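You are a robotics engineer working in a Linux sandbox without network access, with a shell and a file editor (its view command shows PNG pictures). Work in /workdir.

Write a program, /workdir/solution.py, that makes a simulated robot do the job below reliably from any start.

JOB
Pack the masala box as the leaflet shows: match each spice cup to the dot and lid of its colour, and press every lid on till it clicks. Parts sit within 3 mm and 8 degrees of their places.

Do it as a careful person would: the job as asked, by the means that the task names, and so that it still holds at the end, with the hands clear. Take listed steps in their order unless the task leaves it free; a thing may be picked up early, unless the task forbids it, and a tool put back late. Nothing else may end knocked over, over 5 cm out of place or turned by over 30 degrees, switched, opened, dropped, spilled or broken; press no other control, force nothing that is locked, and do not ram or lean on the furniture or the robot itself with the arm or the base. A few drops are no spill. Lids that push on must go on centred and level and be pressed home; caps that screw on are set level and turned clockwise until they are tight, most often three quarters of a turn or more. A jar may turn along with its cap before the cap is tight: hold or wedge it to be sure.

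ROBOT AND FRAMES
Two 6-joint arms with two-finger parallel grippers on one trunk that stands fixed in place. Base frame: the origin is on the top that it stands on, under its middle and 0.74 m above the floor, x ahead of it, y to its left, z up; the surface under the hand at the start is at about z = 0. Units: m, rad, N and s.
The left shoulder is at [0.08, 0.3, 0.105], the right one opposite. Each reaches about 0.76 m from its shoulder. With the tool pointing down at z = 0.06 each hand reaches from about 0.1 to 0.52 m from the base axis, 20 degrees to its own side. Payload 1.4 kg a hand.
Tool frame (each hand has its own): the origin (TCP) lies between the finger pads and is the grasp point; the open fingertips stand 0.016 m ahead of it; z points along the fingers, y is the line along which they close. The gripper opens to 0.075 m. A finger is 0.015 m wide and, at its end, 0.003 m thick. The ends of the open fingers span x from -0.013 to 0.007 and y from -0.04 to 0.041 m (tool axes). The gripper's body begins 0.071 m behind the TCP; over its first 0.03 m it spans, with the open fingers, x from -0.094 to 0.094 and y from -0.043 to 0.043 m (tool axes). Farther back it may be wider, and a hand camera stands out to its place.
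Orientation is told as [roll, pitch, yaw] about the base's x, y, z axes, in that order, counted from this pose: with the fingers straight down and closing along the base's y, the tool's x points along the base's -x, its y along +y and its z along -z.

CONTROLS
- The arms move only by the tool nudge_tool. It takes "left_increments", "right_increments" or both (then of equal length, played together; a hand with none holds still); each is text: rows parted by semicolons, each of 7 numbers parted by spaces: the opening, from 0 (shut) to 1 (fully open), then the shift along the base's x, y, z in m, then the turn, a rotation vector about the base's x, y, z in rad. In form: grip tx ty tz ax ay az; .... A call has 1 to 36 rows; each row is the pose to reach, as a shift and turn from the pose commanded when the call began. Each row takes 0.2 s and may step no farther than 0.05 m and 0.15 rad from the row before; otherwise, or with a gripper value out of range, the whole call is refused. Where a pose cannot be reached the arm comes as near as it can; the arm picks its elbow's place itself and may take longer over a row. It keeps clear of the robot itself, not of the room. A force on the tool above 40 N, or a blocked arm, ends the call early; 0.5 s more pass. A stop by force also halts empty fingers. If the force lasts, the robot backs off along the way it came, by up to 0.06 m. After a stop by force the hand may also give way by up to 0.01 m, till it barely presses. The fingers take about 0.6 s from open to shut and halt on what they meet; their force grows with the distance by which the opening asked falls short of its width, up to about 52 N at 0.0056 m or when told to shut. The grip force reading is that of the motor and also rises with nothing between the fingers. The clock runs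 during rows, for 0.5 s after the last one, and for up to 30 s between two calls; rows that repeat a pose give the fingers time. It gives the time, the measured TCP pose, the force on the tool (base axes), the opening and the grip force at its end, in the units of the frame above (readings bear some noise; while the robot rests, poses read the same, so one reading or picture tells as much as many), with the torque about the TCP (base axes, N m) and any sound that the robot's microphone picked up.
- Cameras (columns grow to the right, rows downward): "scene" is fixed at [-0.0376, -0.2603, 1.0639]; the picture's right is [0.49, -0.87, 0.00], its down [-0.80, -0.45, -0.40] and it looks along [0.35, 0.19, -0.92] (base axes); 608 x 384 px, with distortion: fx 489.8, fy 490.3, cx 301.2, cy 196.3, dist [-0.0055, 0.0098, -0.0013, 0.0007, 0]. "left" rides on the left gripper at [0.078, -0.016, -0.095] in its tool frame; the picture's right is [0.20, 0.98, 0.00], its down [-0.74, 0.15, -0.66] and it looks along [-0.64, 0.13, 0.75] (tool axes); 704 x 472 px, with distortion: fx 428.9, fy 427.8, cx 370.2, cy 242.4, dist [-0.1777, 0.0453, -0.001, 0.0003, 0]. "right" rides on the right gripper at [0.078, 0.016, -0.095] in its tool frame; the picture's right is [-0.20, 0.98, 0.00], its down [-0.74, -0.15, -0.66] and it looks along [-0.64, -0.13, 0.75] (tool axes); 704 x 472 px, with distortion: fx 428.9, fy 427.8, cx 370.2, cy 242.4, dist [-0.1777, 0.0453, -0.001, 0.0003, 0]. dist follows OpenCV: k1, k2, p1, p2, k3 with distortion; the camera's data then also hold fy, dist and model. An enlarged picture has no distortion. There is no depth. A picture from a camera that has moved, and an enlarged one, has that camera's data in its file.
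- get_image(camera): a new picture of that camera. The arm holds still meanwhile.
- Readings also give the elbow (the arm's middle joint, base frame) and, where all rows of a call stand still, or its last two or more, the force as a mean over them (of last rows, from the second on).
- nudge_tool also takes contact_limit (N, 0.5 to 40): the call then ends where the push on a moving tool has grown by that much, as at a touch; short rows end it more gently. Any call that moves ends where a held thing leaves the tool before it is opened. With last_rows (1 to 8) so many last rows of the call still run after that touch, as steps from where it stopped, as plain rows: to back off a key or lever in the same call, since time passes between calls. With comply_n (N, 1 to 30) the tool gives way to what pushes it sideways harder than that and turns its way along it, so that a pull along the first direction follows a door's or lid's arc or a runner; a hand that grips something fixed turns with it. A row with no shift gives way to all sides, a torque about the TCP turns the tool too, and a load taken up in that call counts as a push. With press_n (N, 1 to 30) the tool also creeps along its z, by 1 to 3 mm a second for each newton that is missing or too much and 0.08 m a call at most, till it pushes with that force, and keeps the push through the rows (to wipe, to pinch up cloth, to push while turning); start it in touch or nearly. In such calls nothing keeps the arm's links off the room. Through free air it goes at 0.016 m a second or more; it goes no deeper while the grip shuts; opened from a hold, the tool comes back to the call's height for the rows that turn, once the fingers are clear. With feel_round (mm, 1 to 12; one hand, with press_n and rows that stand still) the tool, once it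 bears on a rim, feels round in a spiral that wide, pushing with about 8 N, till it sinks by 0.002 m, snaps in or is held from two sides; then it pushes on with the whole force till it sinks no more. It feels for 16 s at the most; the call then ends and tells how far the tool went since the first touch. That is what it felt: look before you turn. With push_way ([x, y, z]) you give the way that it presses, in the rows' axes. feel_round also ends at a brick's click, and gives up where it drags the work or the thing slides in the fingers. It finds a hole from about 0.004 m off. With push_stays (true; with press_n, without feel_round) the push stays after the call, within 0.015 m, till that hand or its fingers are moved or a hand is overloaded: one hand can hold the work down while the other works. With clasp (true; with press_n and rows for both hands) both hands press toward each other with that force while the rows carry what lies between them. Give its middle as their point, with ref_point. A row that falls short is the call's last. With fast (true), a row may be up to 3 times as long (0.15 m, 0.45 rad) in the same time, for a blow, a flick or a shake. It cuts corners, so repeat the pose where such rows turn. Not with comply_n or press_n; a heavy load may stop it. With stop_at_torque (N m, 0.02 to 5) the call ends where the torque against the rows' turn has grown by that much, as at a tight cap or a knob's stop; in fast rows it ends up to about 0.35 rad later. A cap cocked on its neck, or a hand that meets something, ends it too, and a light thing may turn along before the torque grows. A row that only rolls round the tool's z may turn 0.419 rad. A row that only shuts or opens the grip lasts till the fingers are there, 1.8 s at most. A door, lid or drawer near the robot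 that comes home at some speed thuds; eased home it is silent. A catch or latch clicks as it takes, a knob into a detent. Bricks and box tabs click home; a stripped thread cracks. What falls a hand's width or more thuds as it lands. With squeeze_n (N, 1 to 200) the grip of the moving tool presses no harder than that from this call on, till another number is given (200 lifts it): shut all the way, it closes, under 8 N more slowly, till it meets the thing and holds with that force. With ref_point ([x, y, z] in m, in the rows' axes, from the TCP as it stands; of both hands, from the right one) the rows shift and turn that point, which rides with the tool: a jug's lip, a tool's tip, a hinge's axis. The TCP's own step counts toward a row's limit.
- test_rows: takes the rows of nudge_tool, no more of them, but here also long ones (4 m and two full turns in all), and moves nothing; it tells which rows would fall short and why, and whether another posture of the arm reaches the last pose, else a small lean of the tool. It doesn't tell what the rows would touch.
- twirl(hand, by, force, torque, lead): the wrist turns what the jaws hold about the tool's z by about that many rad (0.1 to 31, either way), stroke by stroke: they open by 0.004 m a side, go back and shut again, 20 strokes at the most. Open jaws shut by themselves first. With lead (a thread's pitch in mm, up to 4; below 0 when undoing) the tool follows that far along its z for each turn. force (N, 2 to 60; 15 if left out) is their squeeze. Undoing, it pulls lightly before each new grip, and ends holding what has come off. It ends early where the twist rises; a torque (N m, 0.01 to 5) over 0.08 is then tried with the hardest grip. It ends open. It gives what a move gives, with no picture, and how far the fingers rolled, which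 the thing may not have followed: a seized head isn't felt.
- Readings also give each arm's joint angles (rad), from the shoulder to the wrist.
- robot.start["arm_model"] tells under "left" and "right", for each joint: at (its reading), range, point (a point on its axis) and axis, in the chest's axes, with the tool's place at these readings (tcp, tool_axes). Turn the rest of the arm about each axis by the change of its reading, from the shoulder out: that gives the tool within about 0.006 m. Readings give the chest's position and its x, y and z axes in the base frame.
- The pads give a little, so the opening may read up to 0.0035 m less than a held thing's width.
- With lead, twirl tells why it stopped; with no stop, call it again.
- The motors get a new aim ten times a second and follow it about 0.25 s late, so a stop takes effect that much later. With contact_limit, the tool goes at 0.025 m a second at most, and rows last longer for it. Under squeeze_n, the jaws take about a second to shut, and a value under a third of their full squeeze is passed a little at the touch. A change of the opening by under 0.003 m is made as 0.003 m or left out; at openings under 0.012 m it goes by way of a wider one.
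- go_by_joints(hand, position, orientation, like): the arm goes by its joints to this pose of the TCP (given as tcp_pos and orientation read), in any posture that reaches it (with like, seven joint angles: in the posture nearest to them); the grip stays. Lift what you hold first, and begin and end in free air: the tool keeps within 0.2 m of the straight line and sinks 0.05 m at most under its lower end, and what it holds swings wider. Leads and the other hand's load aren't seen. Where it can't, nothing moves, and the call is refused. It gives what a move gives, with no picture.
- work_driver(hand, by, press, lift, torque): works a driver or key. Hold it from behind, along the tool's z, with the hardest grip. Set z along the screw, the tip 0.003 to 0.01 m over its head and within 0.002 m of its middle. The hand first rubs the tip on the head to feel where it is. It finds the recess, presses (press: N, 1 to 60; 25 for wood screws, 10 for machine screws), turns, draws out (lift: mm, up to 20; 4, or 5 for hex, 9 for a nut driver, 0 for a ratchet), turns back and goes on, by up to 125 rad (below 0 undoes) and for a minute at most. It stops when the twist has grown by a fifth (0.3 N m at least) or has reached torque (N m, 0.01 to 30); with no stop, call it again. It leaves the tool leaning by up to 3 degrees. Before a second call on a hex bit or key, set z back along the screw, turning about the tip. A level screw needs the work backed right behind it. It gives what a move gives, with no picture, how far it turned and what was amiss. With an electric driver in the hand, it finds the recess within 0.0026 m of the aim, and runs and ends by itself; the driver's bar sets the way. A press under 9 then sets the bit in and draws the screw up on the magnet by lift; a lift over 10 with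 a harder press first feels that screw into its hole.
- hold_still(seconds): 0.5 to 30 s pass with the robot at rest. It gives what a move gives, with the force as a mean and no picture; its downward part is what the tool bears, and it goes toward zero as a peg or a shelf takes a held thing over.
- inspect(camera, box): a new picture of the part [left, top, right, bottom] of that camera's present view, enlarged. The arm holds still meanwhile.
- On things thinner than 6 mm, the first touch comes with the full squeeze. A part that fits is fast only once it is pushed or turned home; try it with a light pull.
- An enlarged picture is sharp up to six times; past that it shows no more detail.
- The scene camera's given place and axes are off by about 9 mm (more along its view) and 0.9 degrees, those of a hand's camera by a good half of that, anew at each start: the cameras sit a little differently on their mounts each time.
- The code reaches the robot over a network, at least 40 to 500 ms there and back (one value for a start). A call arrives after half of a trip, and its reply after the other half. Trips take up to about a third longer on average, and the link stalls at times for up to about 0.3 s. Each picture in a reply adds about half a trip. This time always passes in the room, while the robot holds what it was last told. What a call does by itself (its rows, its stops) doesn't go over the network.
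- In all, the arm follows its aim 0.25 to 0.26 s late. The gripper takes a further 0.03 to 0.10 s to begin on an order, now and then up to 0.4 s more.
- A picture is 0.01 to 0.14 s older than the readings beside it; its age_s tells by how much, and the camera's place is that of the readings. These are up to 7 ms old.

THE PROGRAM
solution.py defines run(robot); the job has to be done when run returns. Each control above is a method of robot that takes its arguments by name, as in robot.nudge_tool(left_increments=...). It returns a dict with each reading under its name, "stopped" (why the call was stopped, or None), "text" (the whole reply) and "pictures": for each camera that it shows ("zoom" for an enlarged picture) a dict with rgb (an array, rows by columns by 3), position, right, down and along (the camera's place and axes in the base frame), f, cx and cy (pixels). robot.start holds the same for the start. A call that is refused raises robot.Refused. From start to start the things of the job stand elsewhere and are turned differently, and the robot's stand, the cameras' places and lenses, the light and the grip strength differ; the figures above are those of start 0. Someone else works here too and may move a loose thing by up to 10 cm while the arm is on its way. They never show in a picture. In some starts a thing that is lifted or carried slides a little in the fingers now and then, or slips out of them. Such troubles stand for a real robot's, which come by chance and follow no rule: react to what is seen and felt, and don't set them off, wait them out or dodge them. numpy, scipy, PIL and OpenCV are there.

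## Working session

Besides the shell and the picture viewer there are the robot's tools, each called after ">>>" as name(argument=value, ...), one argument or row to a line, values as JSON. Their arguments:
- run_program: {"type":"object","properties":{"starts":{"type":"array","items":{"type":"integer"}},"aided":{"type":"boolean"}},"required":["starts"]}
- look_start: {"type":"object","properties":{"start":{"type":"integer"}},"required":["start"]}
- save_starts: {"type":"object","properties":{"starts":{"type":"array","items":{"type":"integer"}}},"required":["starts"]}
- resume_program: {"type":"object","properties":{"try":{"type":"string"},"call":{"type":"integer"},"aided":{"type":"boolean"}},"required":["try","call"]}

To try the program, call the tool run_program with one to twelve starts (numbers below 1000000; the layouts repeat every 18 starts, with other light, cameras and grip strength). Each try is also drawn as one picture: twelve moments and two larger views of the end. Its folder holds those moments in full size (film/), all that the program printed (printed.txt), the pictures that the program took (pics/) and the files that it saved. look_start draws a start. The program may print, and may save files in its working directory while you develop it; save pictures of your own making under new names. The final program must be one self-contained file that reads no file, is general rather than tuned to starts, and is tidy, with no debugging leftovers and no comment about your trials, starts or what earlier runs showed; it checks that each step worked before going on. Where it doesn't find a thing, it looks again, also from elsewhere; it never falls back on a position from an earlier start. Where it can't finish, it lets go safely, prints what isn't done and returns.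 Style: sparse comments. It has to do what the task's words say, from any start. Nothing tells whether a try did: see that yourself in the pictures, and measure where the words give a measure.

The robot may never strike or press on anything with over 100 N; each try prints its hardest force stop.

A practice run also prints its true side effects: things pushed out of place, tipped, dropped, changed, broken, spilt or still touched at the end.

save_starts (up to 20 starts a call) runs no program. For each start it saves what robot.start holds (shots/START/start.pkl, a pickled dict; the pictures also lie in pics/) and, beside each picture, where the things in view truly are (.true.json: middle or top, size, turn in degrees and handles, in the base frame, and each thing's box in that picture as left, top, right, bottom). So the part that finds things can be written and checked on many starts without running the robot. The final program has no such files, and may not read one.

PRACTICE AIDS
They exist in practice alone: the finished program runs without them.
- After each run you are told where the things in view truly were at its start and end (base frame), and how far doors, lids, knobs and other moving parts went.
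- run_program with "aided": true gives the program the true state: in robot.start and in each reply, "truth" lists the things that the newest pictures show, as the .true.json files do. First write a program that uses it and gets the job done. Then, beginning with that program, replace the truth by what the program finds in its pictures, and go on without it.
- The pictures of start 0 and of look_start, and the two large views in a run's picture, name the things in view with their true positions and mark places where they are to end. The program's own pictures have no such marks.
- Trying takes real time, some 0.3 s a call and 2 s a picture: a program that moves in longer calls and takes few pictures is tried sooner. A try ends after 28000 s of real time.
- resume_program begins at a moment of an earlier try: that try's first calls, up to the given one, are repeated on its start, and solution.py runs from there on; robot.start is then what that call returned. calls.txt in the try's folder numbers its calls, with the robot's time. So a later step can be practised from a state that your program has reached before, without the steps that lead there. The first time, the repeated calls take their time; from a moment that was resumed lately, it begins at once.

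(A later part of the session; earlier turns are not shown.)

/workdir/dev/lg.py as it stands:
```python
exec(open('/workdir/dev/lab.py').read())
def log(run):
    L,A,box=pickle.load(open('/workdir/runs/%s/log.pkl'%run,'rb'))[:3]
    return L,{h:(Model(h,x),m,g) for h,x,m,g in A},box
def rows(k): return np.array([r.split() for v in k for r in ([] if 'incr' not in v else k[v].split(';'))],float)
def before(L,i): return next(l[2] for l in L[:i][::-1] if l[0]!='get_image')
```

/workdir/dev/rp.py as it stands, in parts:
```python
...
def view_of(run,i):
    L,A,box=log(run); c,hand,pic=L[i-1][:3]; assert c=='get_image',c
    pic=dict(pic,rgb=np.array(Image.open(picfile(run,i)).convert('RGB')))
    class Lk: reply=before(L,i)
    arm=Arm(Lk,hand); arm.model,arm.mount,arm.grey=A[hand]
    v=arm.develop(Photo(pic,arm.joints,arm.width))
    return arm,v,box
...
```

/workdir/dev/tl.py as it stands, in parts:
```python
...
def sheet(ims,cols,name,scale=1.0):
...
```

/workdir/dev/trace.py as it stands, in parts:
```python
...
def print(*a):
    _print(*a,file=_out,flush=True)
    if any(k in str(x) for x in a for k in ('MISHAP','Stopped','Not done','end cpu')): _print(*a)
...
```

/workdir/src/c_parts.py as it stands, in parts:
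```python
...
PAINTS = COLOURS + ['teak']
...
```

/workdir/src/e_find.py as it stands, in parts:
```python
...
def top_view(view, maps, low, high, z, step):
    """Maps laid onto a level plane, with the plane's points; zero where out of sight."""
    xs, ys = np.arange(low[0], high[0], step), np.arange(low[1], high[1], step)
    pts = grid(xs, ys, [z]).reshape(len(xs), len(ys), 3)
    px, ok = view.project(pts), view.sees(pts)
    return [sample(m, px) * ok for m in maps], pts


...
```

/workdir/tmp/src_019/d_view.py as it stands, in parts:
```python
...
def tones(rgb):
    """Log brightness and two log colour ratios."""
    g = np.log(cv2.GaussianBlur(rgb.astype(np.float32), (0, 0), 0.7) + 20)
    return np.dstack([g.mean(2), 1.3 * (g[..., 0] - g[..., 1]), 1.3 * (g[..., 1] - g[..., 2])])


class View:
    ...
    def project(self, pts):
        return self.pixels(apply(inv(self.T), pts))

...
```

>>> run_program(
  starts=[0,2,5,8,10,21,26,37],
  aided=true,
)

```text
start 0: the program ran to its end; ended at 123 s after 59 calls; force stops 0; side effects: none; picture: runs/021_start0/film.png
truly, at the start (base frame, m): turmeric cup middle [0.495, 0.119, 0.03], turned -111.0 degrees; chilli cup middle [0.354, 0.342, 0.026], turned 5.0 degrees; fennel cup middle [0.303, 0.238, 0.03], turned 50.0 degrees; salt cup middle [0.402, 0.075, 0.03], turned 14.0 degrees; mustard cup middle [0.534, 0.294, 0.03], turned -78.0 degrees; cumin cup middle [0.486, 0.22, 0.03], turned 98.0 degrees; coriander cup middle [0.205, 0.335, 0.025], turned 128.0 degrees; spice spoon middle [0.271, -0.43, 0.059], turned -90.0 degrees; spice cup lid middle [0.265, -0.07, 0.025], turned -90.0 degrees; spice cup lid middle [0.223, 0.141, 0.025], turned -78.0 degrees; spice cup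 lid middle [0.26, -0.21, 0.025], turned -131.0 degrees; spice cup lid middle [0.214, -0.405, 0.024], turned -172.0 degrees; spice cup lid middle [0.32, 0.093, 0.025], turned -172.0 degrees; spice cup lid middle [0.214, 0.237, 0.024], turned 101.0 degrees; spice cup lid middle [0.265, 0.018, 0.025], turned -90.0 degrees; masala box lid middle [0.428, -0.35, 0.042], turned -90.0 degrees
truly, at the end (base frame, m): turmeric cup middle [0.495, 0.119, 0.03], turned -111.0 degrees; chilli cup middle [0.354, 0.342, 0.026], turned 5.0 degrees; fennel cup middle [0.303, 0.238, 0.03], turned 50.0 degrees; salt cup middle [0.402, 0.075, 0.03], turned 14.0 degrees; mustard cup middle [0.534, 0.294, 0.03], turned -78.0 degrees; cumin cup middle [0.486, 0.22, 0.03], turned 98.0 degrees; coriander cup middle [0.205, 0.335, 0.025], turned 128.0 degrees; spice spoon middle [0.31, -0.509, 0.004], turned -142.0 degrees; spice cup lid middle [0.265, -0.07, 0.025], turned -90.0 degrees; spice cup lid middle [0.223, 0.141, 0.025], turned -78.0 degrees; spice cup lid middle [0.26, -0.21, 0.025], turned -131.0 degrees; spice cup lid middle [0.214, -0.405, 0.024], turned -172.0 degrees; spice cup lid middle [0.32, 0.093, 0.025], turned -172.0 degrees; spice cup lid middle [0.214, 0.237, 0.024], turned 101.0 degrees; spice cup lid middle [0.265, 0.018, 0.025], turned -90.0 degrees; masala box lid middle [0.428, -0.35, 0.042], turned -90.0 degrees
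 122.9 end cpu 43 pics 22 calls 57 packed 0

start 2: the program ran to its end; ended at 137 s after 58 calls; force stops 0; side effects: none; picture: runs/021_start2/film.png
truly, at the start (base frame, m): turmeric cup middle [0.45, 0.129, 0.03], turned 11.0 degrees; chilli cup middle [0.341, 0.393, 0.026], turned -153.0 degrees; fennel cup middle [0.433, 0.219, 0.03], turned 79.0 degrees; salt cup middle [0.363, 0.138, 0.03], turned 89.0 degrees; mustard cup middle [0.472, 0.302, 0.03], turned -134.0 degrees; cumin cup middle [0.16, 0.241, 0.027], turned 4.0 degrees; coriander cup middle [0.252, 0.258, 0.03], turned 169.0 degrees; spice spoon middle [0.221, -0.38, 0.059], turned -90.0 degrees; spice cup lid middle [0.186, -0.013, 0.025], turned -11.0 degrees; spice cup lid middle [0.172, 0.161, 0.025], turned 176.0 degrees; spice cup lid middle [0.157, -0.21, 0.021], turned -143.0 degrees; spice cup lid middle [0.19, -0.312, 0.025], turned -2.0 degrees; spice cup lid middle [0.215, -0.11, 0.025], turned -90.0 degrees; spice cup lid middle [0.187, 0.366, 0.024], turned -42.0 degrees; spice cup lid middle [0.215, 0.068, 0.025], turned -90.0 degrees; masala box lid middle [0.378, -0.3, 0.042], turned -90.0 degrees
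truly, at the end (base frame, m): turmeric cup middle [0.45, 0.129, 0.03], turned 11.0 degrees; chilli cup middle [0.341, 0.393, 0.026], turned -153.0 degrees; fennel cup middle [0.433, 0.219, 0.03], turned 79.0 degrees; salt cup middle [0.363, 0.138, 0.03], turned 89.0 degrees; mustard cup middle [0.472, 0.302, 0.03], turned -134.0 degrees; cumin cup middle [0.16, 0.241, 0.027], turned 4.0 degrees; coriander cup middle [0.252, 0.258, 0.03], turned 169.0 degrees; spice spoon middle [0.233, -0.352, 0.016], turned -98.0 degrees; spice cup lid middle [0.186, -0.013, 0.025], turned -11.0 degrees; spice cup lid middle [0.172, 0.161, 0.025], turned 176.0 degrees; spice cup lid middle [0.157, -0.21, 0.021], turned -143.0 degrees; spice cup lid middle [0.19, -0.312, 0.025], turned -2.0 degrees; spice cup lid middle [0.215, -0.11, 0.025], turned -90.0 degrees; spice cup lid middle [0.187, 0.366, 0.024], turned -42.0 degrees; spice cup lid middle [0.215, 0.068, 0.025], turned -90.0 degrees; masala box lid middle [0.378, -0.3, 0.042], turned -90.0 degrees
 137.3 end cpu 38 pics 20 calls 56 packed 0

start 5: the program ran to its end; ended at 132 s after 63 calls; force stops 0; side effects: none; picture: runs/021_start5/film.png
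truly, at the start (base frame, m): turmeric cup middle [0.495, 0.05, 0.03], turned -90.0 degrees; chilli cup middle [0.433, 0.257, 0.03], turned -50.0 degrees; fennel cup middle [0.204, 0.113, 0.025], turned -141.0 degrees; salt cup middle [0.413, 0.056, 0.03], turned 115.0 degrees; mustard cup middle [0.538, 0.256, 0.03], turned 5.0 degrees; cumin cup middle [0.319, 0.122, 0.03], turned 107.0 degrees; coriander cup middle [0.4, 0.14, 0.03], turned -90.0 degrees; spice spoon middle [0.271, -0.48, 0.059], turned -90.0 degrees; spice cup lid middle [0.265, -0.12, 0.025], turned -90.0 degrees; spice cup lid middle [0.503, 0.16, 0.025], turned -16.0 degrees; spice cup lid middle [0.265, -0.3, 0.025], turned -90.0 degrees; spice cup lid middle [0.21, -0.521, 0.019], turned 91.0 degrees; spice cup lid middle [0.265, -0.21, 0.025], turned -90.0 degrees; spice cup lid middle [0.247, 0.208, 0.025], turned -89.0 degrees; spice cup lid middle [0.278, -0.011, 0.025], turned 100.0 degrees; masala box lid middle [0.428, -0.4, 0.042], turned -90.0 degrees
truly, at the end (base frame, m): turmeric cup middle [0.495, 0.05, 0.03], turned -90.0 degrees; chilli cup middle [0.433, 0.257, 0.03], turned -50.0 degrees; fennel cup middle [0.204, 0.113, 0.025], turned -141.0 degrees; salt cup middle [0.413, 0.056, 0.03], turned 115.0 degrees; mustard cup middle [0.538, 0.256, 0.03], turned 5.0 degrees; cumin cup middle [0.319, 0.122, 0.03], turned 107.0 degrees; coriander cup middle [0.4, 0.14, 0.03], turned -90.0 degrees; spice spoon middle [0.331, -0.475, 0.016], turned -126.0 degrees; spice cup lid middle [0.265, -0.12, 0.025], turned -90.0 degrees; spice cup lid middle [0.503, 0.16, 0.025], turned -16.0 degrees; spice cup lid middle [0.265, -0.3, 0.025], turned -90.0 degrees; spice cup lid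 middle [0.21, -0.521, 0.019], turned 91.0 degrees; spice cup lid middle [0.265, -0.21, 0.025], turned -90.0 degrees; spice cup lid middle [0.247, 0.208, 0.025], turned -89.0 degrees; spice cup lid middle [0.278, -0.011, 0.025], turned 100.0 degrees; masala box lid middle [0.428, -0.4, 0.042], turned -90.0 degrees
 132.3 end cpu 43 pics 23 calls 61 packed 0

start 8: the program ran to its end; ended at 122 s after 61 calls; force stops 0; side effects: none; picture: runs/021_start8/film.png
truly, at the start (base frame, m): turmeric cup middle [0.495, 0.4, 0.03], turned -90.0 degrees; chilli cup middle [0.4, 0.58, 0.03], turned -90.0 degrees; fennel cup middle [0.495, 0.49, 0.03], turned -90.0 degrees; salt cup middle [0.4, 0.4, 0.03], turned -90.0 degrees; mustard cup middle [0.495, 0.58, 0.03], turned -90.0 degrees; cumin cup middle [0.203, 0.509, 0.025], turned 76.0 degrees; coriander cup middle [0.407, 0.51, 0.03], turned 5.0 degrees; spice spoon middle [0.271, -0.13, 0.059], turned -90.0 degrees; spice cup lid middle [0.249, 0.291, 0.025], turned 49.0 degrees; spice cup lid middle [0.313, 0.478, 0.025], turned -172.0 degrees; spice cup lid middle [0.265, 0.05, 0.025], turned -90.0 degrees; spice cup lid middle [0.228, -0.029, 0.025], turned 1.0 degrees; spice cup lid middle [0.273, 0.151, 0.025], turned 83.0 degrees; spice cup lid middle [0.313, 0.588, 0.025], turned -98.0 degrees; spice cup lid middle [0.207, 0.398, 0.021], turned 80.0 degrees; masala box lid middle [0.448, -0.119, 0.042], turned 6.0 degrees
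truly, at the end (base frame, m): turmeric cup middle [0.495, 0.4, 0.03], turned -90.0 degrees; chilli cup middle [0.4, 0.58, 0.03], turned -90.0 degrees; fennel cup middle [0.495, 0.49, 0.03], turned -90.0 degrees; salt cup middle [0.4, 0.4, 0.03], turned -90.0 degrees; mustard cup middle [0.495, 0.58, 0.03], turned -90.0 degrees; cumin cup middle [0.203, 0.509, 0.025], turned 76.0 degrees; coriander cup middle [0.407, 0.51, 0.03], turned 5.0 degrees; spice spoon middle [0.271, -0.131, 0.059], turned -90.0 degrees; spice cup lid middle [0.249, 0.291, 0.025], turned 49.0 degrees; spice cup lid middle [0.313, 0.478, 0.025], turned -172.0 degrees; spice cup lid middle [0.265, 0.05, 0.025], turned -90.0 degrees; spice cup lid middle [0.228, -0.029, 0.025], turned 1.0 degrees; spice cup lid middle [0.273, 0.151, 0.025], turned 83.0 degrees; spice cup lid middle [0.313, 0.588, 0.025], turned -98.0 degrees; spice cup lid middle [0.207, 0.398, 0.021], turned 80.0 degrees; masala box lid middle [0.448, -0.119, 0.042], turned 6.0 degrees
 122.2 end cpu 37 pics 21 calls 59 packed 0

start 10: the program ran to its end; ended at 115 s after 61 calls; force stops 0; side effects: none; picture: runs/021_start10/film.png
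truly, at the start (base frame, m): turmeric cup middle [0.505, 0.017, 0.03], turned 8.0 degrees; chilli cup middle [0.206, 0.113, 0.026], turned -101.0 degrees; fennel cup middle [0.479, 0.122, 0.03], turned 81.0 degrees; salt cup middle [0.4, 0.0, 0.03], turned -90.0 degrees; mustard cup middle [0.514, 0.209, 0.03], turned 149.0 degrees; cumin cup middle [0.236, 0.008, 0.03], turned -42.0 degrees; coriander cup middle [0.377, 0.171, 0.03], turned 35.0 degrees; spice cup lid middle [0.265, -0.17, 0.025], turned -90.0 degrees; spice cup lid middle [0.37, 0.073, 0.025], turned 9.0 degrees; spice cup lid middle [0.258, -0.368, 0.025], turned 0.0 degrees; spice cup lid middle [0.276, -0.456, 0.025], turned -46.0 degrees; spice cup lid middle [0.265, -0.26, 0.025], turned -90.0 degrees; spice cup lid middle [0.245, 0.243, 0.021], turned 98.0 degrees; spice cup lid middle [0.325, -0.017, 0.025], turned 98.0 degrees; masala box lid middle [0.451, -0.535, 0.041], turned 175.0 degrees; masala box middle [0.43, -0.184, 0.032], turned -90.0 degrees
truly, at the end (base frame, m): turmeric cup middle [0.505, 0.017, 0.03], turned 8.0 degrees; chilli cup middle [0.206, 0.113, 0.026], turned -101.0 degrees; fennel cup middle [0.479, 0.122, 0.03], turned 81.0 degrees; salt cup middle [0.4, 0.0, 0.03], turned -90.0 degrees; mustard cup middle [0.514, 0.209, 0.03], turned 149.0 degrees; cumin cup middle [0.236, 0.008, 0.03], turned -42.0 degrees; coriander cup middle [0.377, 0.171, 0.03], turned 35.0 degrees; spice spoon middle [0.288, -0.486, 0.016], turned -61.0 degrees; spice cup lid middle [0.265, -0.17, 0.025], turned -90.0 degrees; spice cup lid middle [0.37, 0.073, 0.025], turned 9.0 degrees; spice cup lid middle [0.258, -0.368, 0.025], turned 0.0 degrees; spice cup lid middle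 [0.276, -0.456, 0.025], turned -46.0 degrees; spice cup lid middle [0.265, -0.26, 0.025], turned -90.0 degrees; spice cup lid middle [0.245, 0.243, 0.021], turned 98.0 degrees; spice cup lid middle [0.325, -0.017, 0.025], turned 98.0 degrees; masala box lid middle [0.451, -0.535, 0.041], turned 175.0 degrees
 115.4 end cpu 41 pics 21 calls 59 packed 0

start 21: the program ran to its end; ended at 123 s after 57 calls; force stops 0; side effects: none; picture: runs/021_start21/film.png
truly, at the start (base frame, m): turmeric cup middle [0.495, 0.15, 0.03], turned -90.0 degrees; chilli cup middle [0.204, 0.387, 0.025], turned 92.0 degrees; fennel cup middle [0.549, 0.316, 0.027], turned -167.0 degrees; salt cup middle [0.4, 0.15, 0.03], turned -90.0 degrees; mustard cup middle [0.285, 0.379, 0.03], turned -77.0 degrees; cumin cup middle [0.408, 0.375, 0.03], turned -87.0 degrees; coriander cup middle [0.4, 0.24, 0.03], turned -90.0 degrees; spice spoon middle [0.271, -0.38, 0.059], turned -90.0 degrees; spice cup lid middle [0.265, -0.02, 0.025], turned -90.0 degrees; spice cup lid middle [0.206, 0.181, 0.021], turned 60.0 degrees; spice cup lid middle [0.244, -0.258, 0.025], turned 78.0 degrees; spice cup lid middle [0.21, -0.39, 0.022], turned -18.0 degrees; spice cup lid middle [0.374, -0.208, 0.025], turned -79.0 degrees; spice cup lid middle [0.305, 0.236, 0.025], turned -95.0 degrees; spice cup lid middle [0.207, 0.089, 0.021], turned -10.0 degrees; masala box lid middle [0.409, -0.399, 0.042], turned 94.0 degrees
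truly, at the end (base frame, m): turmeric cup middle [0.495, 0.15, 0.03], turned -90.0 degrees; chilli cup middle [0.204, 0.387, 0.025], turned 92.0 degrees; fennel cup middle [0.549, 0.316, 0.027], turned -167.0 degrees; salt cup middle [0.4, 0.15, 0.03], turned -90.0 degrees; mustard cup middle [0.285, 0.379, 0.03], turned -77.0 degrees; cumin cup middle [0.408, 0.375, 0.03], turned -87.0 degrees; coriander cup middle [0.4, 0.24, 0.03], turned -90.0 degrees; spice spoon middle [0.272, -0.38, 0.059], turned -90.0 degrees; spice cup lid middle [0.265, -0.02, 0.025], turned -90.0 degrees; spice cup lid middle [0.206, 0.181, 0.021], turned 60.0 degrees; spice cup lid middle [0.244, -0.258, 0.025], turned 78.0 degrees; spice cup lid middle [0.21, -0.39, 0.022], turned -18.0 degrees; spice cup lid middle [0.374, -0.208, 0.025], turned -79.0 degrees; spice cup lid middle [0.305, 0.236, 0.025], turned -95.0 degrees; spice cup lid middle [0.207, 0.089, 0.021], turned -10.0 degrees; masala box lid middle [0.409, -0.399, 0.042], turned 94.0 degrees
 122.6 end cpu 39 pics 20 calls 55 packed 0

start 26: the program ran to its end; ended at 127 s after 63 calls; force stops 0; side effects: none; picture: runs/021_start26/film.png
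truly, at the start (base frame, m): turmeric cup middle [0.495, 0.4, 0.03], turned -90.0 degrees; chilli cup middle [0.4, 0.58, 0.03], turned -90.0 degrees; fennel cup middle [0.495, 0.49, 0.03], turned -90.0 degrees; salt cup middle [0.4, 0.4, 0.03], turned -90.0 degrees; mustard cup middle [0.495, 0.58, 0.03], turned -90.0 degrees; cumin cup middle [0.203, 0.509, 0.025], turned 76.0 degrees; coriander cup middle [0.407, 0.51, 0.03], turned 5.0 degrees; spice spoon middle [0.271, -0.13, 0.059], turned -90.0 degrees; spice cup lid middle [0.249, 0.291, 0.025], turned 49.0 degrees; spice cup lid middle [0.313, 0.478, 0.025], turned -172.0 degrees; spice cup lid middle [0.265, 0.05, 0.025], turned -90.0 degrees; spice cup lid middle [0.228, -0.029, 0.025], turned 1.0 degrees; spice cup lid middle [0.273, 0.151, 0.025], turned 83.0 degrees; spice cup lid middle [0.313, 0.588, 0.025], turned -98.0 degrees; spice cup lid middle [0.207, 0.398, 0.021], turned 80.0 degrees; masala box lid middle [0.448, -0.119, 0.042], turned 6.0 degrees
truly, at the end (base frame, m): turmeric cup middle [0.495, 0.4, 0.03], turned -90.0 degrees; chilli cup middle [0.4, 0.58, 0.03], turned -90.0 degrees; fennel cup middle [0.495, 0.49, 0.03], turned -90.0 degrees; salt cup middle [0.4, 0.4, 0.03], turned -90.0 degrees; mustard cup middle [0.495, 0.58, 0.03], turned -90.0 degrees; cumin cup middle [0.203, 0.509, 0.025], turned 76.0 degrees; coriander cup middle [0.407, 0.51, 0.03], turned 5.0 degrees; spice spoon middle [0.319, -0.079, 0.016], turned 130.0 degrees; spice cup lid middle [0.249, 0.291, 0.025], turned 49.0 degrees; spice cup lid middle [0.313, 0.478, 0.025], turned -172.0 degrees; spice cup lid middle [0.265, 0.05, 0.025], turned -90.0 degrees; spice cup lid middle [0.228, -0.029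, 0.025], turned 1.0 degrees; spice cup lid middle [0.273, 0.151, 0.025], turned 83.0 degrees; spice cup lid middle [0.313, 0.588, 0.025], turned -98.0 degrees; spice cup lid middle [0.207, 0.398, 0.021], turned 80.0 degrees; masala box lid middle [0.448, -0.119, 0.042], turned 6.0 degrees
 126.8 end cpu 34 pics 21 calls 61 packed 0

start 37: the program ran to its end; ended at 119 s after 59 calls; force stops 0; side effects: none; picture: runs/021_start37/film.png
truly, at the start (base frame, m): turmeric cup middle [0.495, 0.0, 0.03], turned -90.0 degrees; chilli cup middle [0.4, 0.221, 0.03], turned 170.0 degrees; fennel cup middle [0.495, 0.09, 0.03], turned -90.0 degrees; salt cup middle [0.42, 0.007, 0.03], turned 30.0 degrees; mustard cup middle [0.539, 0.228, 0.03], turned 103.0 degrees; cumin cup middle [0.305, 0.0, 0.03], turned -90.0 degrees; coriander cup middle [0.405, 0.138, 0.03], turned 67.0 degrees; spice cup lid middle [0.215, 0.001, 0.024], turned 61.0 degrees; spice cup lid middle [0.29, 0.09, 0.025], turned -90.0 degrees; spice cup lid middle [0.243, -0.346, 0.025], turned 180.0 degrees; spice cup lid middle [0.267, -0.465, 0.025], turned -90.0 degrees; spice cup lid middle [0.265, -0.26, 0.025], turned -90.0 degrees; spice cup lid middle [0.244, 0.185, 0.025], turned 57.0 degrees; spice cup lid middle [0.277, -0.114, 0.025], turned 31.0 degrees; masala box lid middle [0.428, -0.45, 0.042], turned -90.0 degrees; masala box middle [0.43, -0.184, 0.032], turned -90.0 degrees
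truly, at the end (base frame, m): turmeric cup middle [0.495, 0.0, 0.03], turned -90.0 degrees; chilli cup middle [0.4, 0.221, 0.03], turned 170.0 degrees; fennel cup middle [0.495, 0.09, 0.03], turned -90.0 degrees; salt cup middle [0.42, 0.007, 0.03], turned 30.0 degrees; mustard cup middle [0.539, 0.228, 0.03], turned 103.0 degrees; cumin cup middle [0.305, 0.0, 0.03], turned -90.0 degrees; coriander cup middle [0.405, 0.138, 0.03], turned 67.0 degrees; spice spoon middle [0.368, -0.554, 0.059], turned -90.0 degrees; spice cup lid middle [0.215, 0.001, 0.024], turned 61.0 degrees; spice cup lid middle [0.29, 0.09, 0.025], turned -90.0 degrees; spice cup lid middle [0.243, -0.346, 0.025], turned -180.0 degrees; spice cup lid middle [0.267, -0.465, 0.025], turned -90.0 degrees; spice cup lid middle [0.265, -0.26, 0.025], turned -90.0 degrees; spice cup lid middle [0.244, 0.185, 0.025], turned 57.0 degrees; spice cup lid middle [0.277, -0.114, 0.025], turned 31.0 degrees; masala box lid middle [0.428, -0.45, 0.042], turned -90.0 degrees
 118.5 end cpu 42 pics 21 calls 57 packed 0
```

```bash
cd /workdir && cat > tmp/t.py <<'E'
exec(open('/workdir/dev/rp.py').read())
ims=[];zs=[]
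for s in (0,2,5,10,26,37):
    run='021_start%d'%s; L,A,box=log(run); idx=[i+1 for i,l in enumerate(L) if l[0]=='get_image'][-5:]
    print(run,idx,[t for t in L[idx[0]-1][3] if 'spoon' in t['name']])
    ims.append(view_of(run,idx[0])[1].rgb); ims.append(view_of(run,idx[3])[1].rgb)
sheet(ims,4,'a',.7)
E
python tmp/t.py; ls runs/021_start0/pics | tail -4
```

```text
021_start0 [47, 49, 52, 54, 56] [{'name': 'spice spoon', 'centre': [0.31, -0.509, 0.004], 'size': [0.025, 0.009, 0.094], 'yaw': -142.0, 'tilt': 89, 'foot_top_z': [-0.001, 0.009]}]
021_start2 [40, 48, 50, 52, 54] [{'name': 'spice spoon', 'centre': [0.221, -0.38, 0.091], 'size': [0.025, 0.009, 0.094], 'yaw': -90.0, 'tilt': 1, 'foot_top_z': [0.044, 0.138]}]
021_start5 [52, 54, 56, 58, 60] [{'name': 'spice spoon', 'centre': [0.331, -0.475, 0.016], 'size': [0.025, 0.009, 0.094], 'yaw': -126.0, 'tilt': 89, 'foot_top_z': [0.011, 0.021]}]
021_start10 [50, 52, 54, 56, 58] [{'name': 'spice spoon', 'centre': [0.288, -0.486, 0.016], 'size': [0.025, 0.009, 0.094], 'yaw': -61.0, 'tilt': 89, 'foot_top_z': [0.011, 0.021]}]
021_start26 [50, 52, 56, 58, 60] [{'name': 'spice spoon', 'centre': [0.319, -0.079, 0.016], 'size': [0.025, 0.009, 0.094], 'yaw': 130.0, 'tilt': 90, 'foot_top_z': [0.012, 0.021]}]
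021_start37 [48, 50, 52, 54, 56] [{'name': 'spice spoon', 'centre': [0.368, -0.554, 0.059], 'size': [0.025, 0.009, 0.094], 'yaw': -90.0, 'tilt': 2, 'foot_top_z': [0.012, 0.106]}]
070_right.json
070_right.png
071_zoom.json
071_zoom.png
```

View /workdir/tmp/a.png

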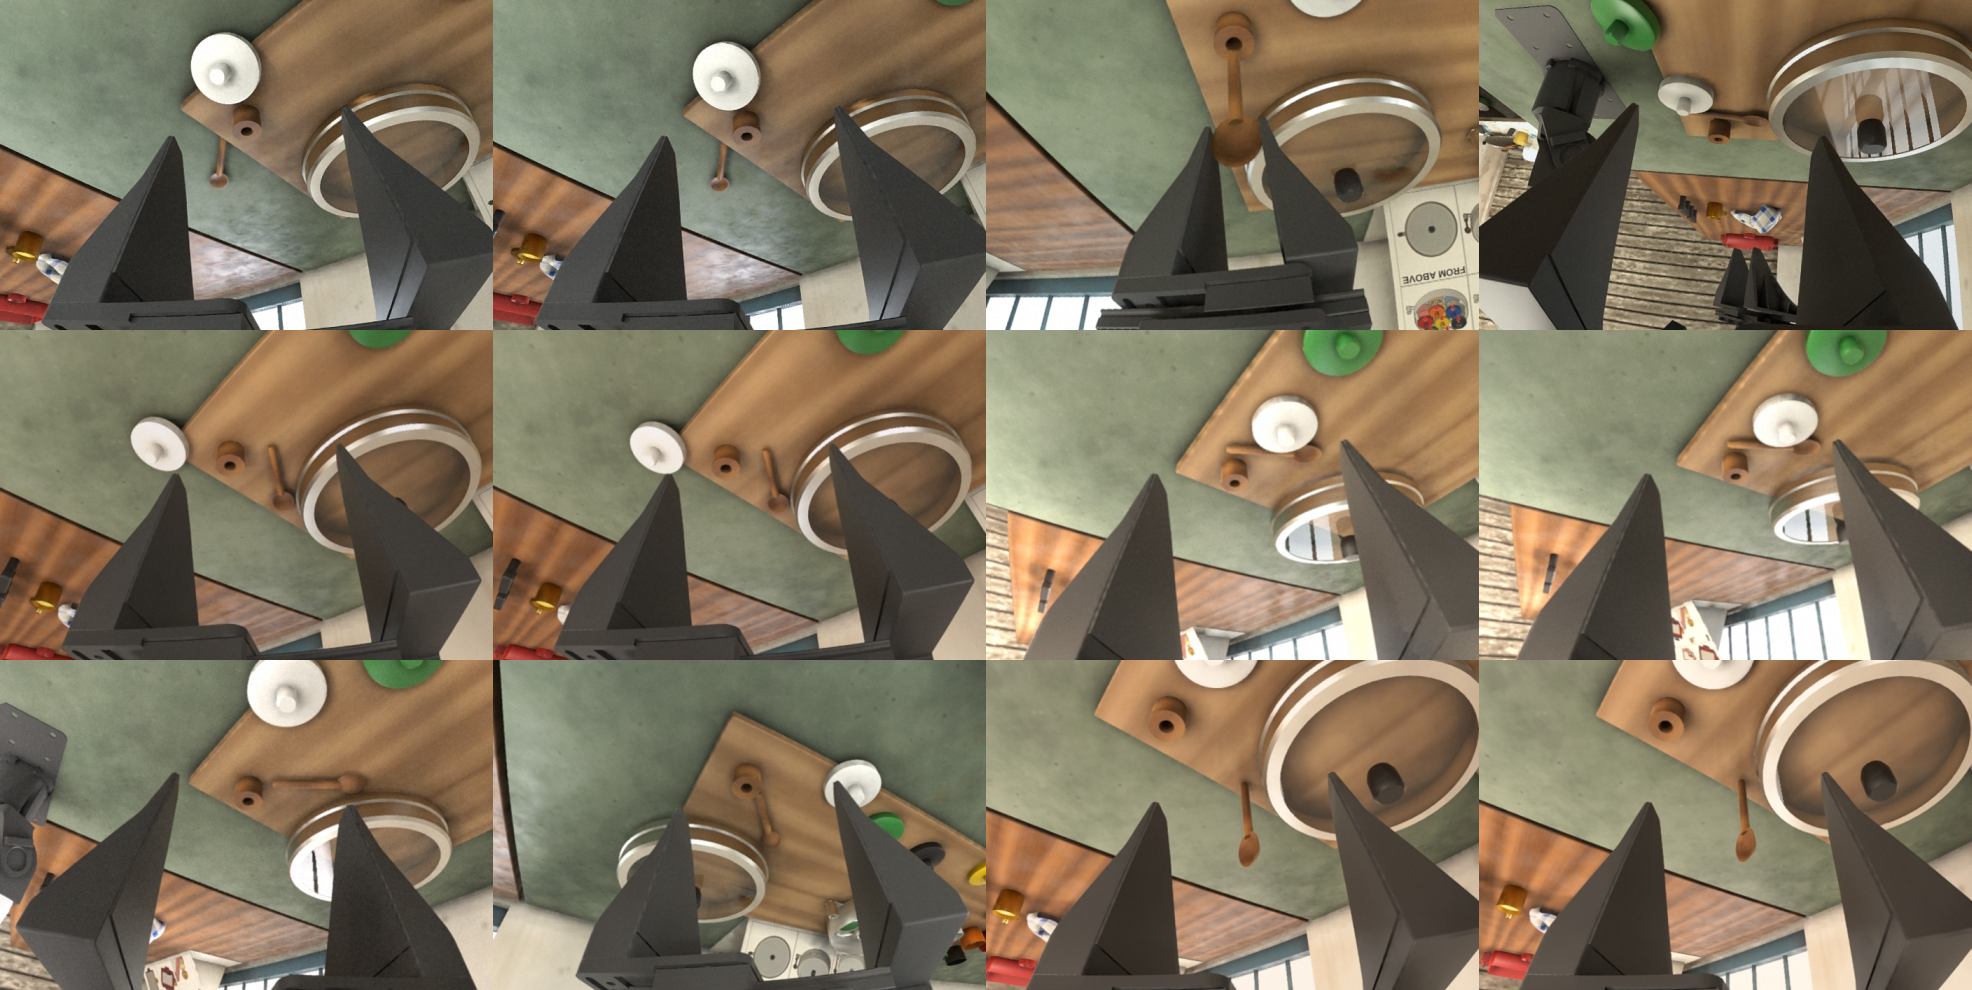

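```bash
cd /workdir && cat > dev/drops.py <<'E'
exec(open('/workdir/dev/rp.py').read())
def drop_views(runs=None):
    for run in runs or ['021_start%d'%s for s in (0,2,5,10,26,37,8,21)]:
        L,A,box=log(run); g=max(i for i,l in enumerate(L) if l[0]!='get_image' and 'squeeze_n' in l[1])
        idx=[i+1 for i,l in enumerate(L) if l[0]=='get_image' and i>g+3]
        t=[t for i in idx for t in L[i-1][3] if 'spoon' in t['name']][-1]
        for i in idx: yield (run,i,*view_of(run,i),t)
E
cat > tmp/t.py <<'E'
exec(open('/workdir/dev/drops.py').read())
ims=[]
for k,(run,i,arm,v,box,t) in enumerate(drop_views(['021_start%d'%s for s in (0,2,5,10,26)])):
    c=v.project(np.array(t['centre'])).astype(int); o=np.clip(c-80,0,[704-160,472-160]); sl=np.s_[o[1]:o[1]+160,o[0]:o[0]+160]
    a=v.rgb[sl]; b=(np.dstack([v.odds[PAINTS.index('teak')],v.odds[-1],v.odds[-2]])[sl]*255).astype(np.uint8)
    if k%5 in (0,1,2): ims+= [cv2.resize(x,None,fx=2,fy=2,interpolation=cv2.INTER_CUBIC) for x in (a,b)]
sheet(ims,6,'a',1)
E
python tmp/t.py
```

```text
(no output)
```

View /workdir/tmp/a.png

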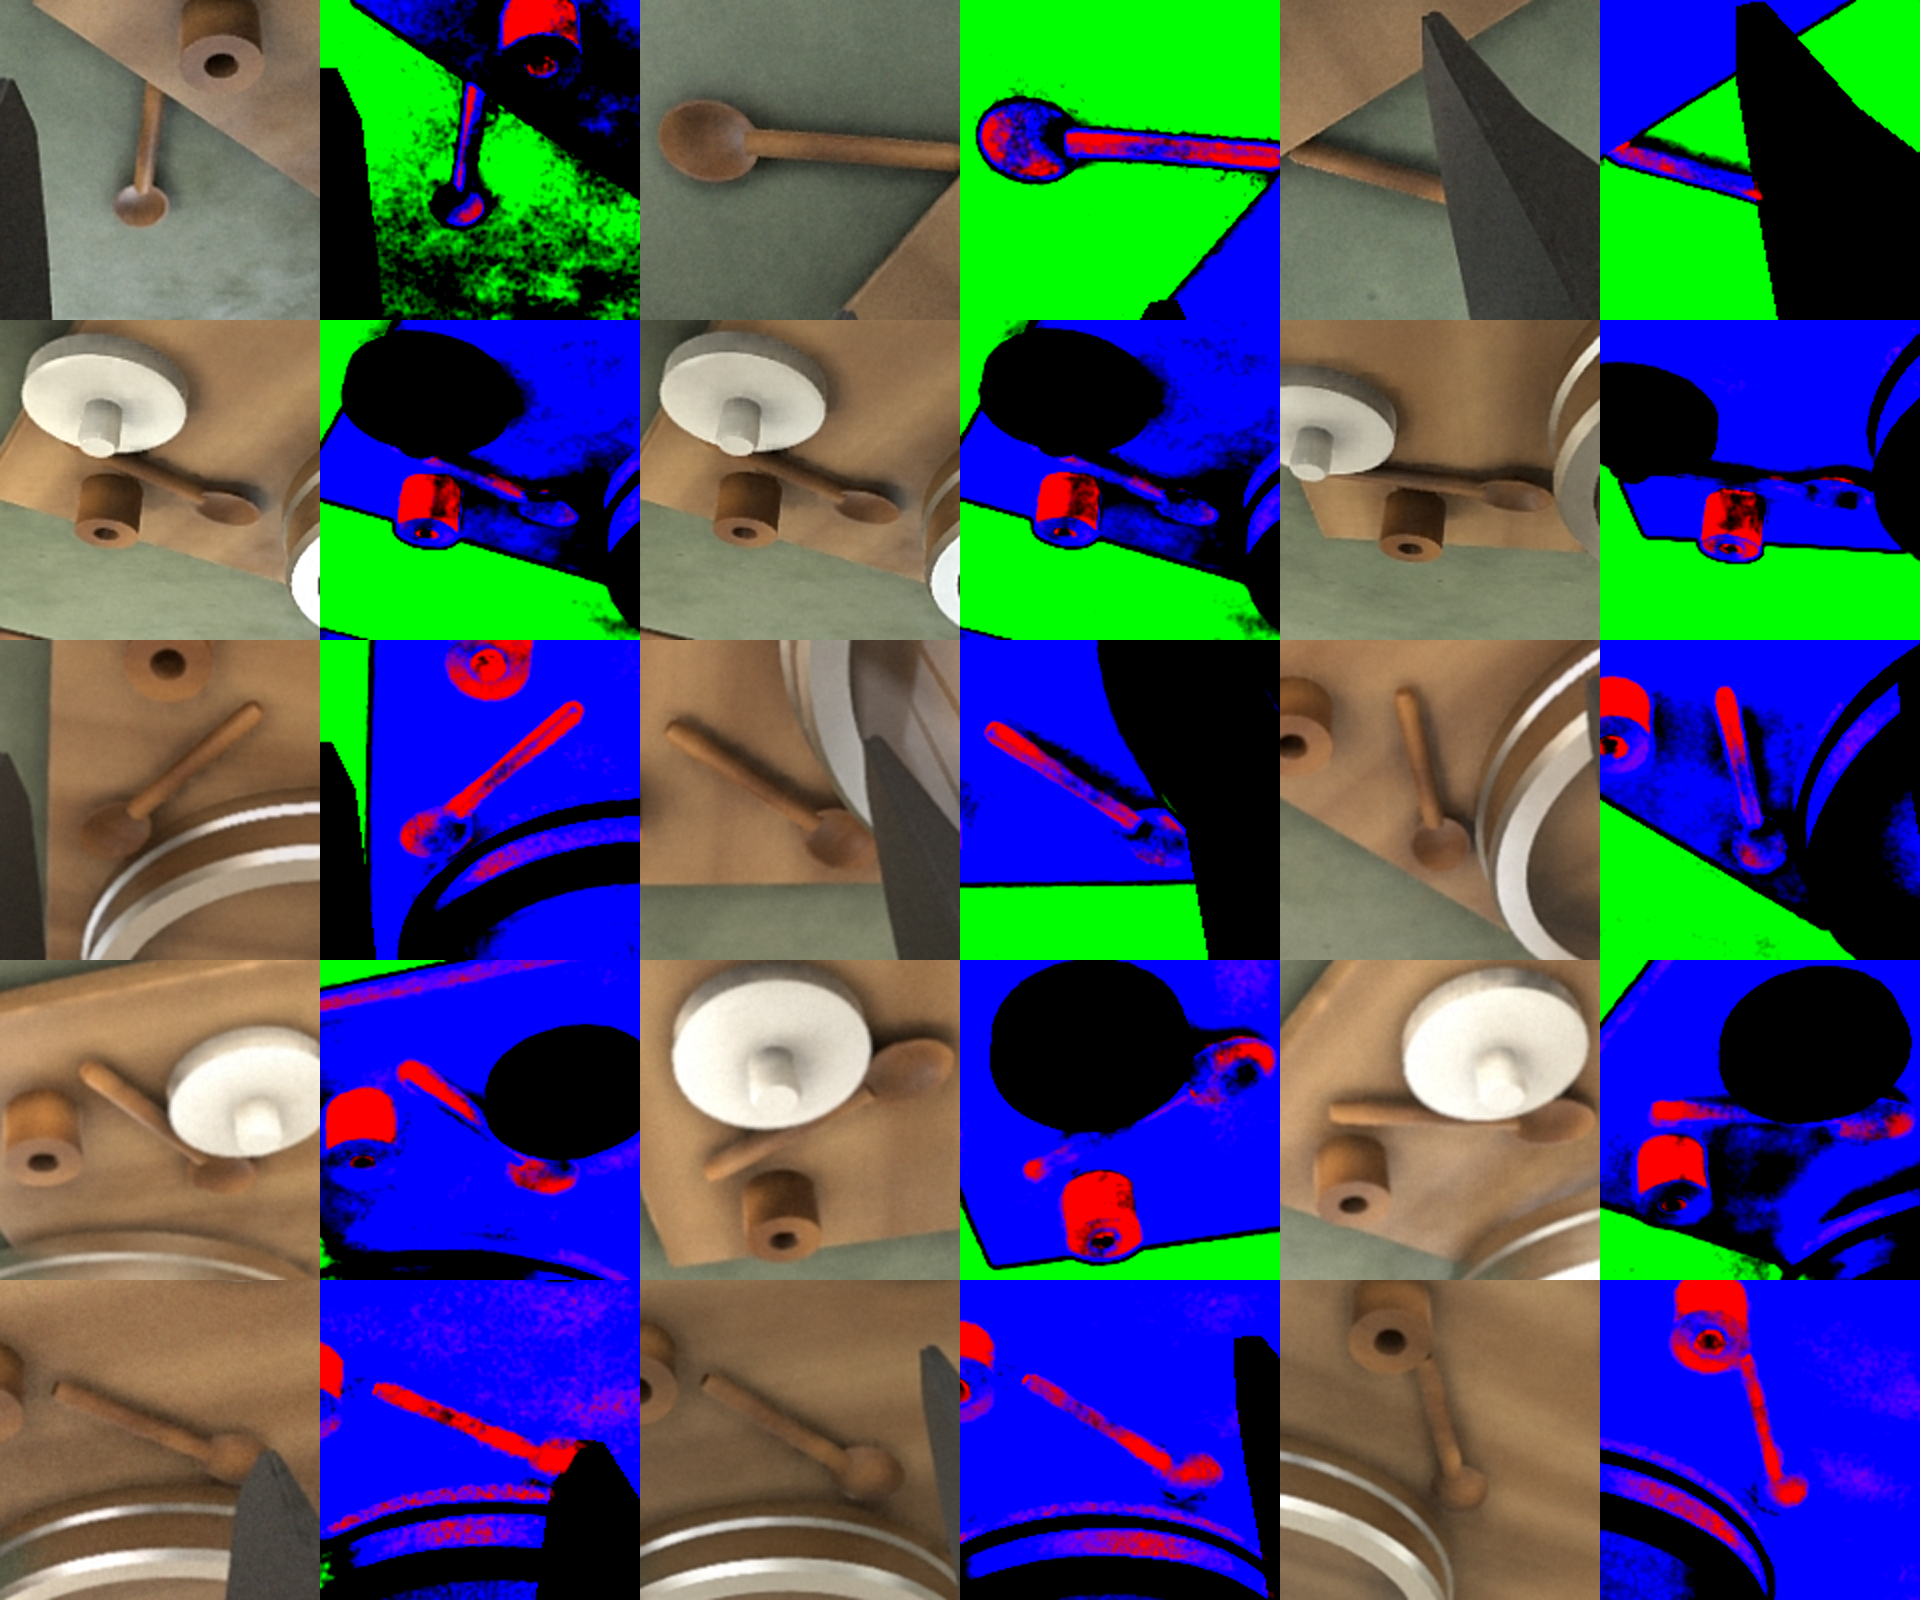

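```bash
cd /workdir && cat > tmp/t.py <<'E'
exec(open('/workdir/dev/drops.py').read())
ims=[]
for k,(run,i,arm,v,box,t) in enumerate(drop_views(['021_start%d'%s for s in (0,2,5,10,26)])):
    c=np.array(t['centre']); 
    maps,pts=top_view(v,[v.tones[...,j] for j in range(3)],c[:2]-.08,c[:2]+.08,c[2],.001)
    if k%5 in (0,2,4):
        g=lambda m,s:cv2.resize(np.repeat(np.clip(128+(m-np.median(m))*s,0,255).astype(np.uint8)[...,None],3,2),None,fx=1.3,fy=1.3)
        ims+=[g(maps[0],200),g(maps[1],700),g(maps[2],700)]
sheet(ims,9,'a',1)
E
python tmp/t.py
```

```text
(no output)
```

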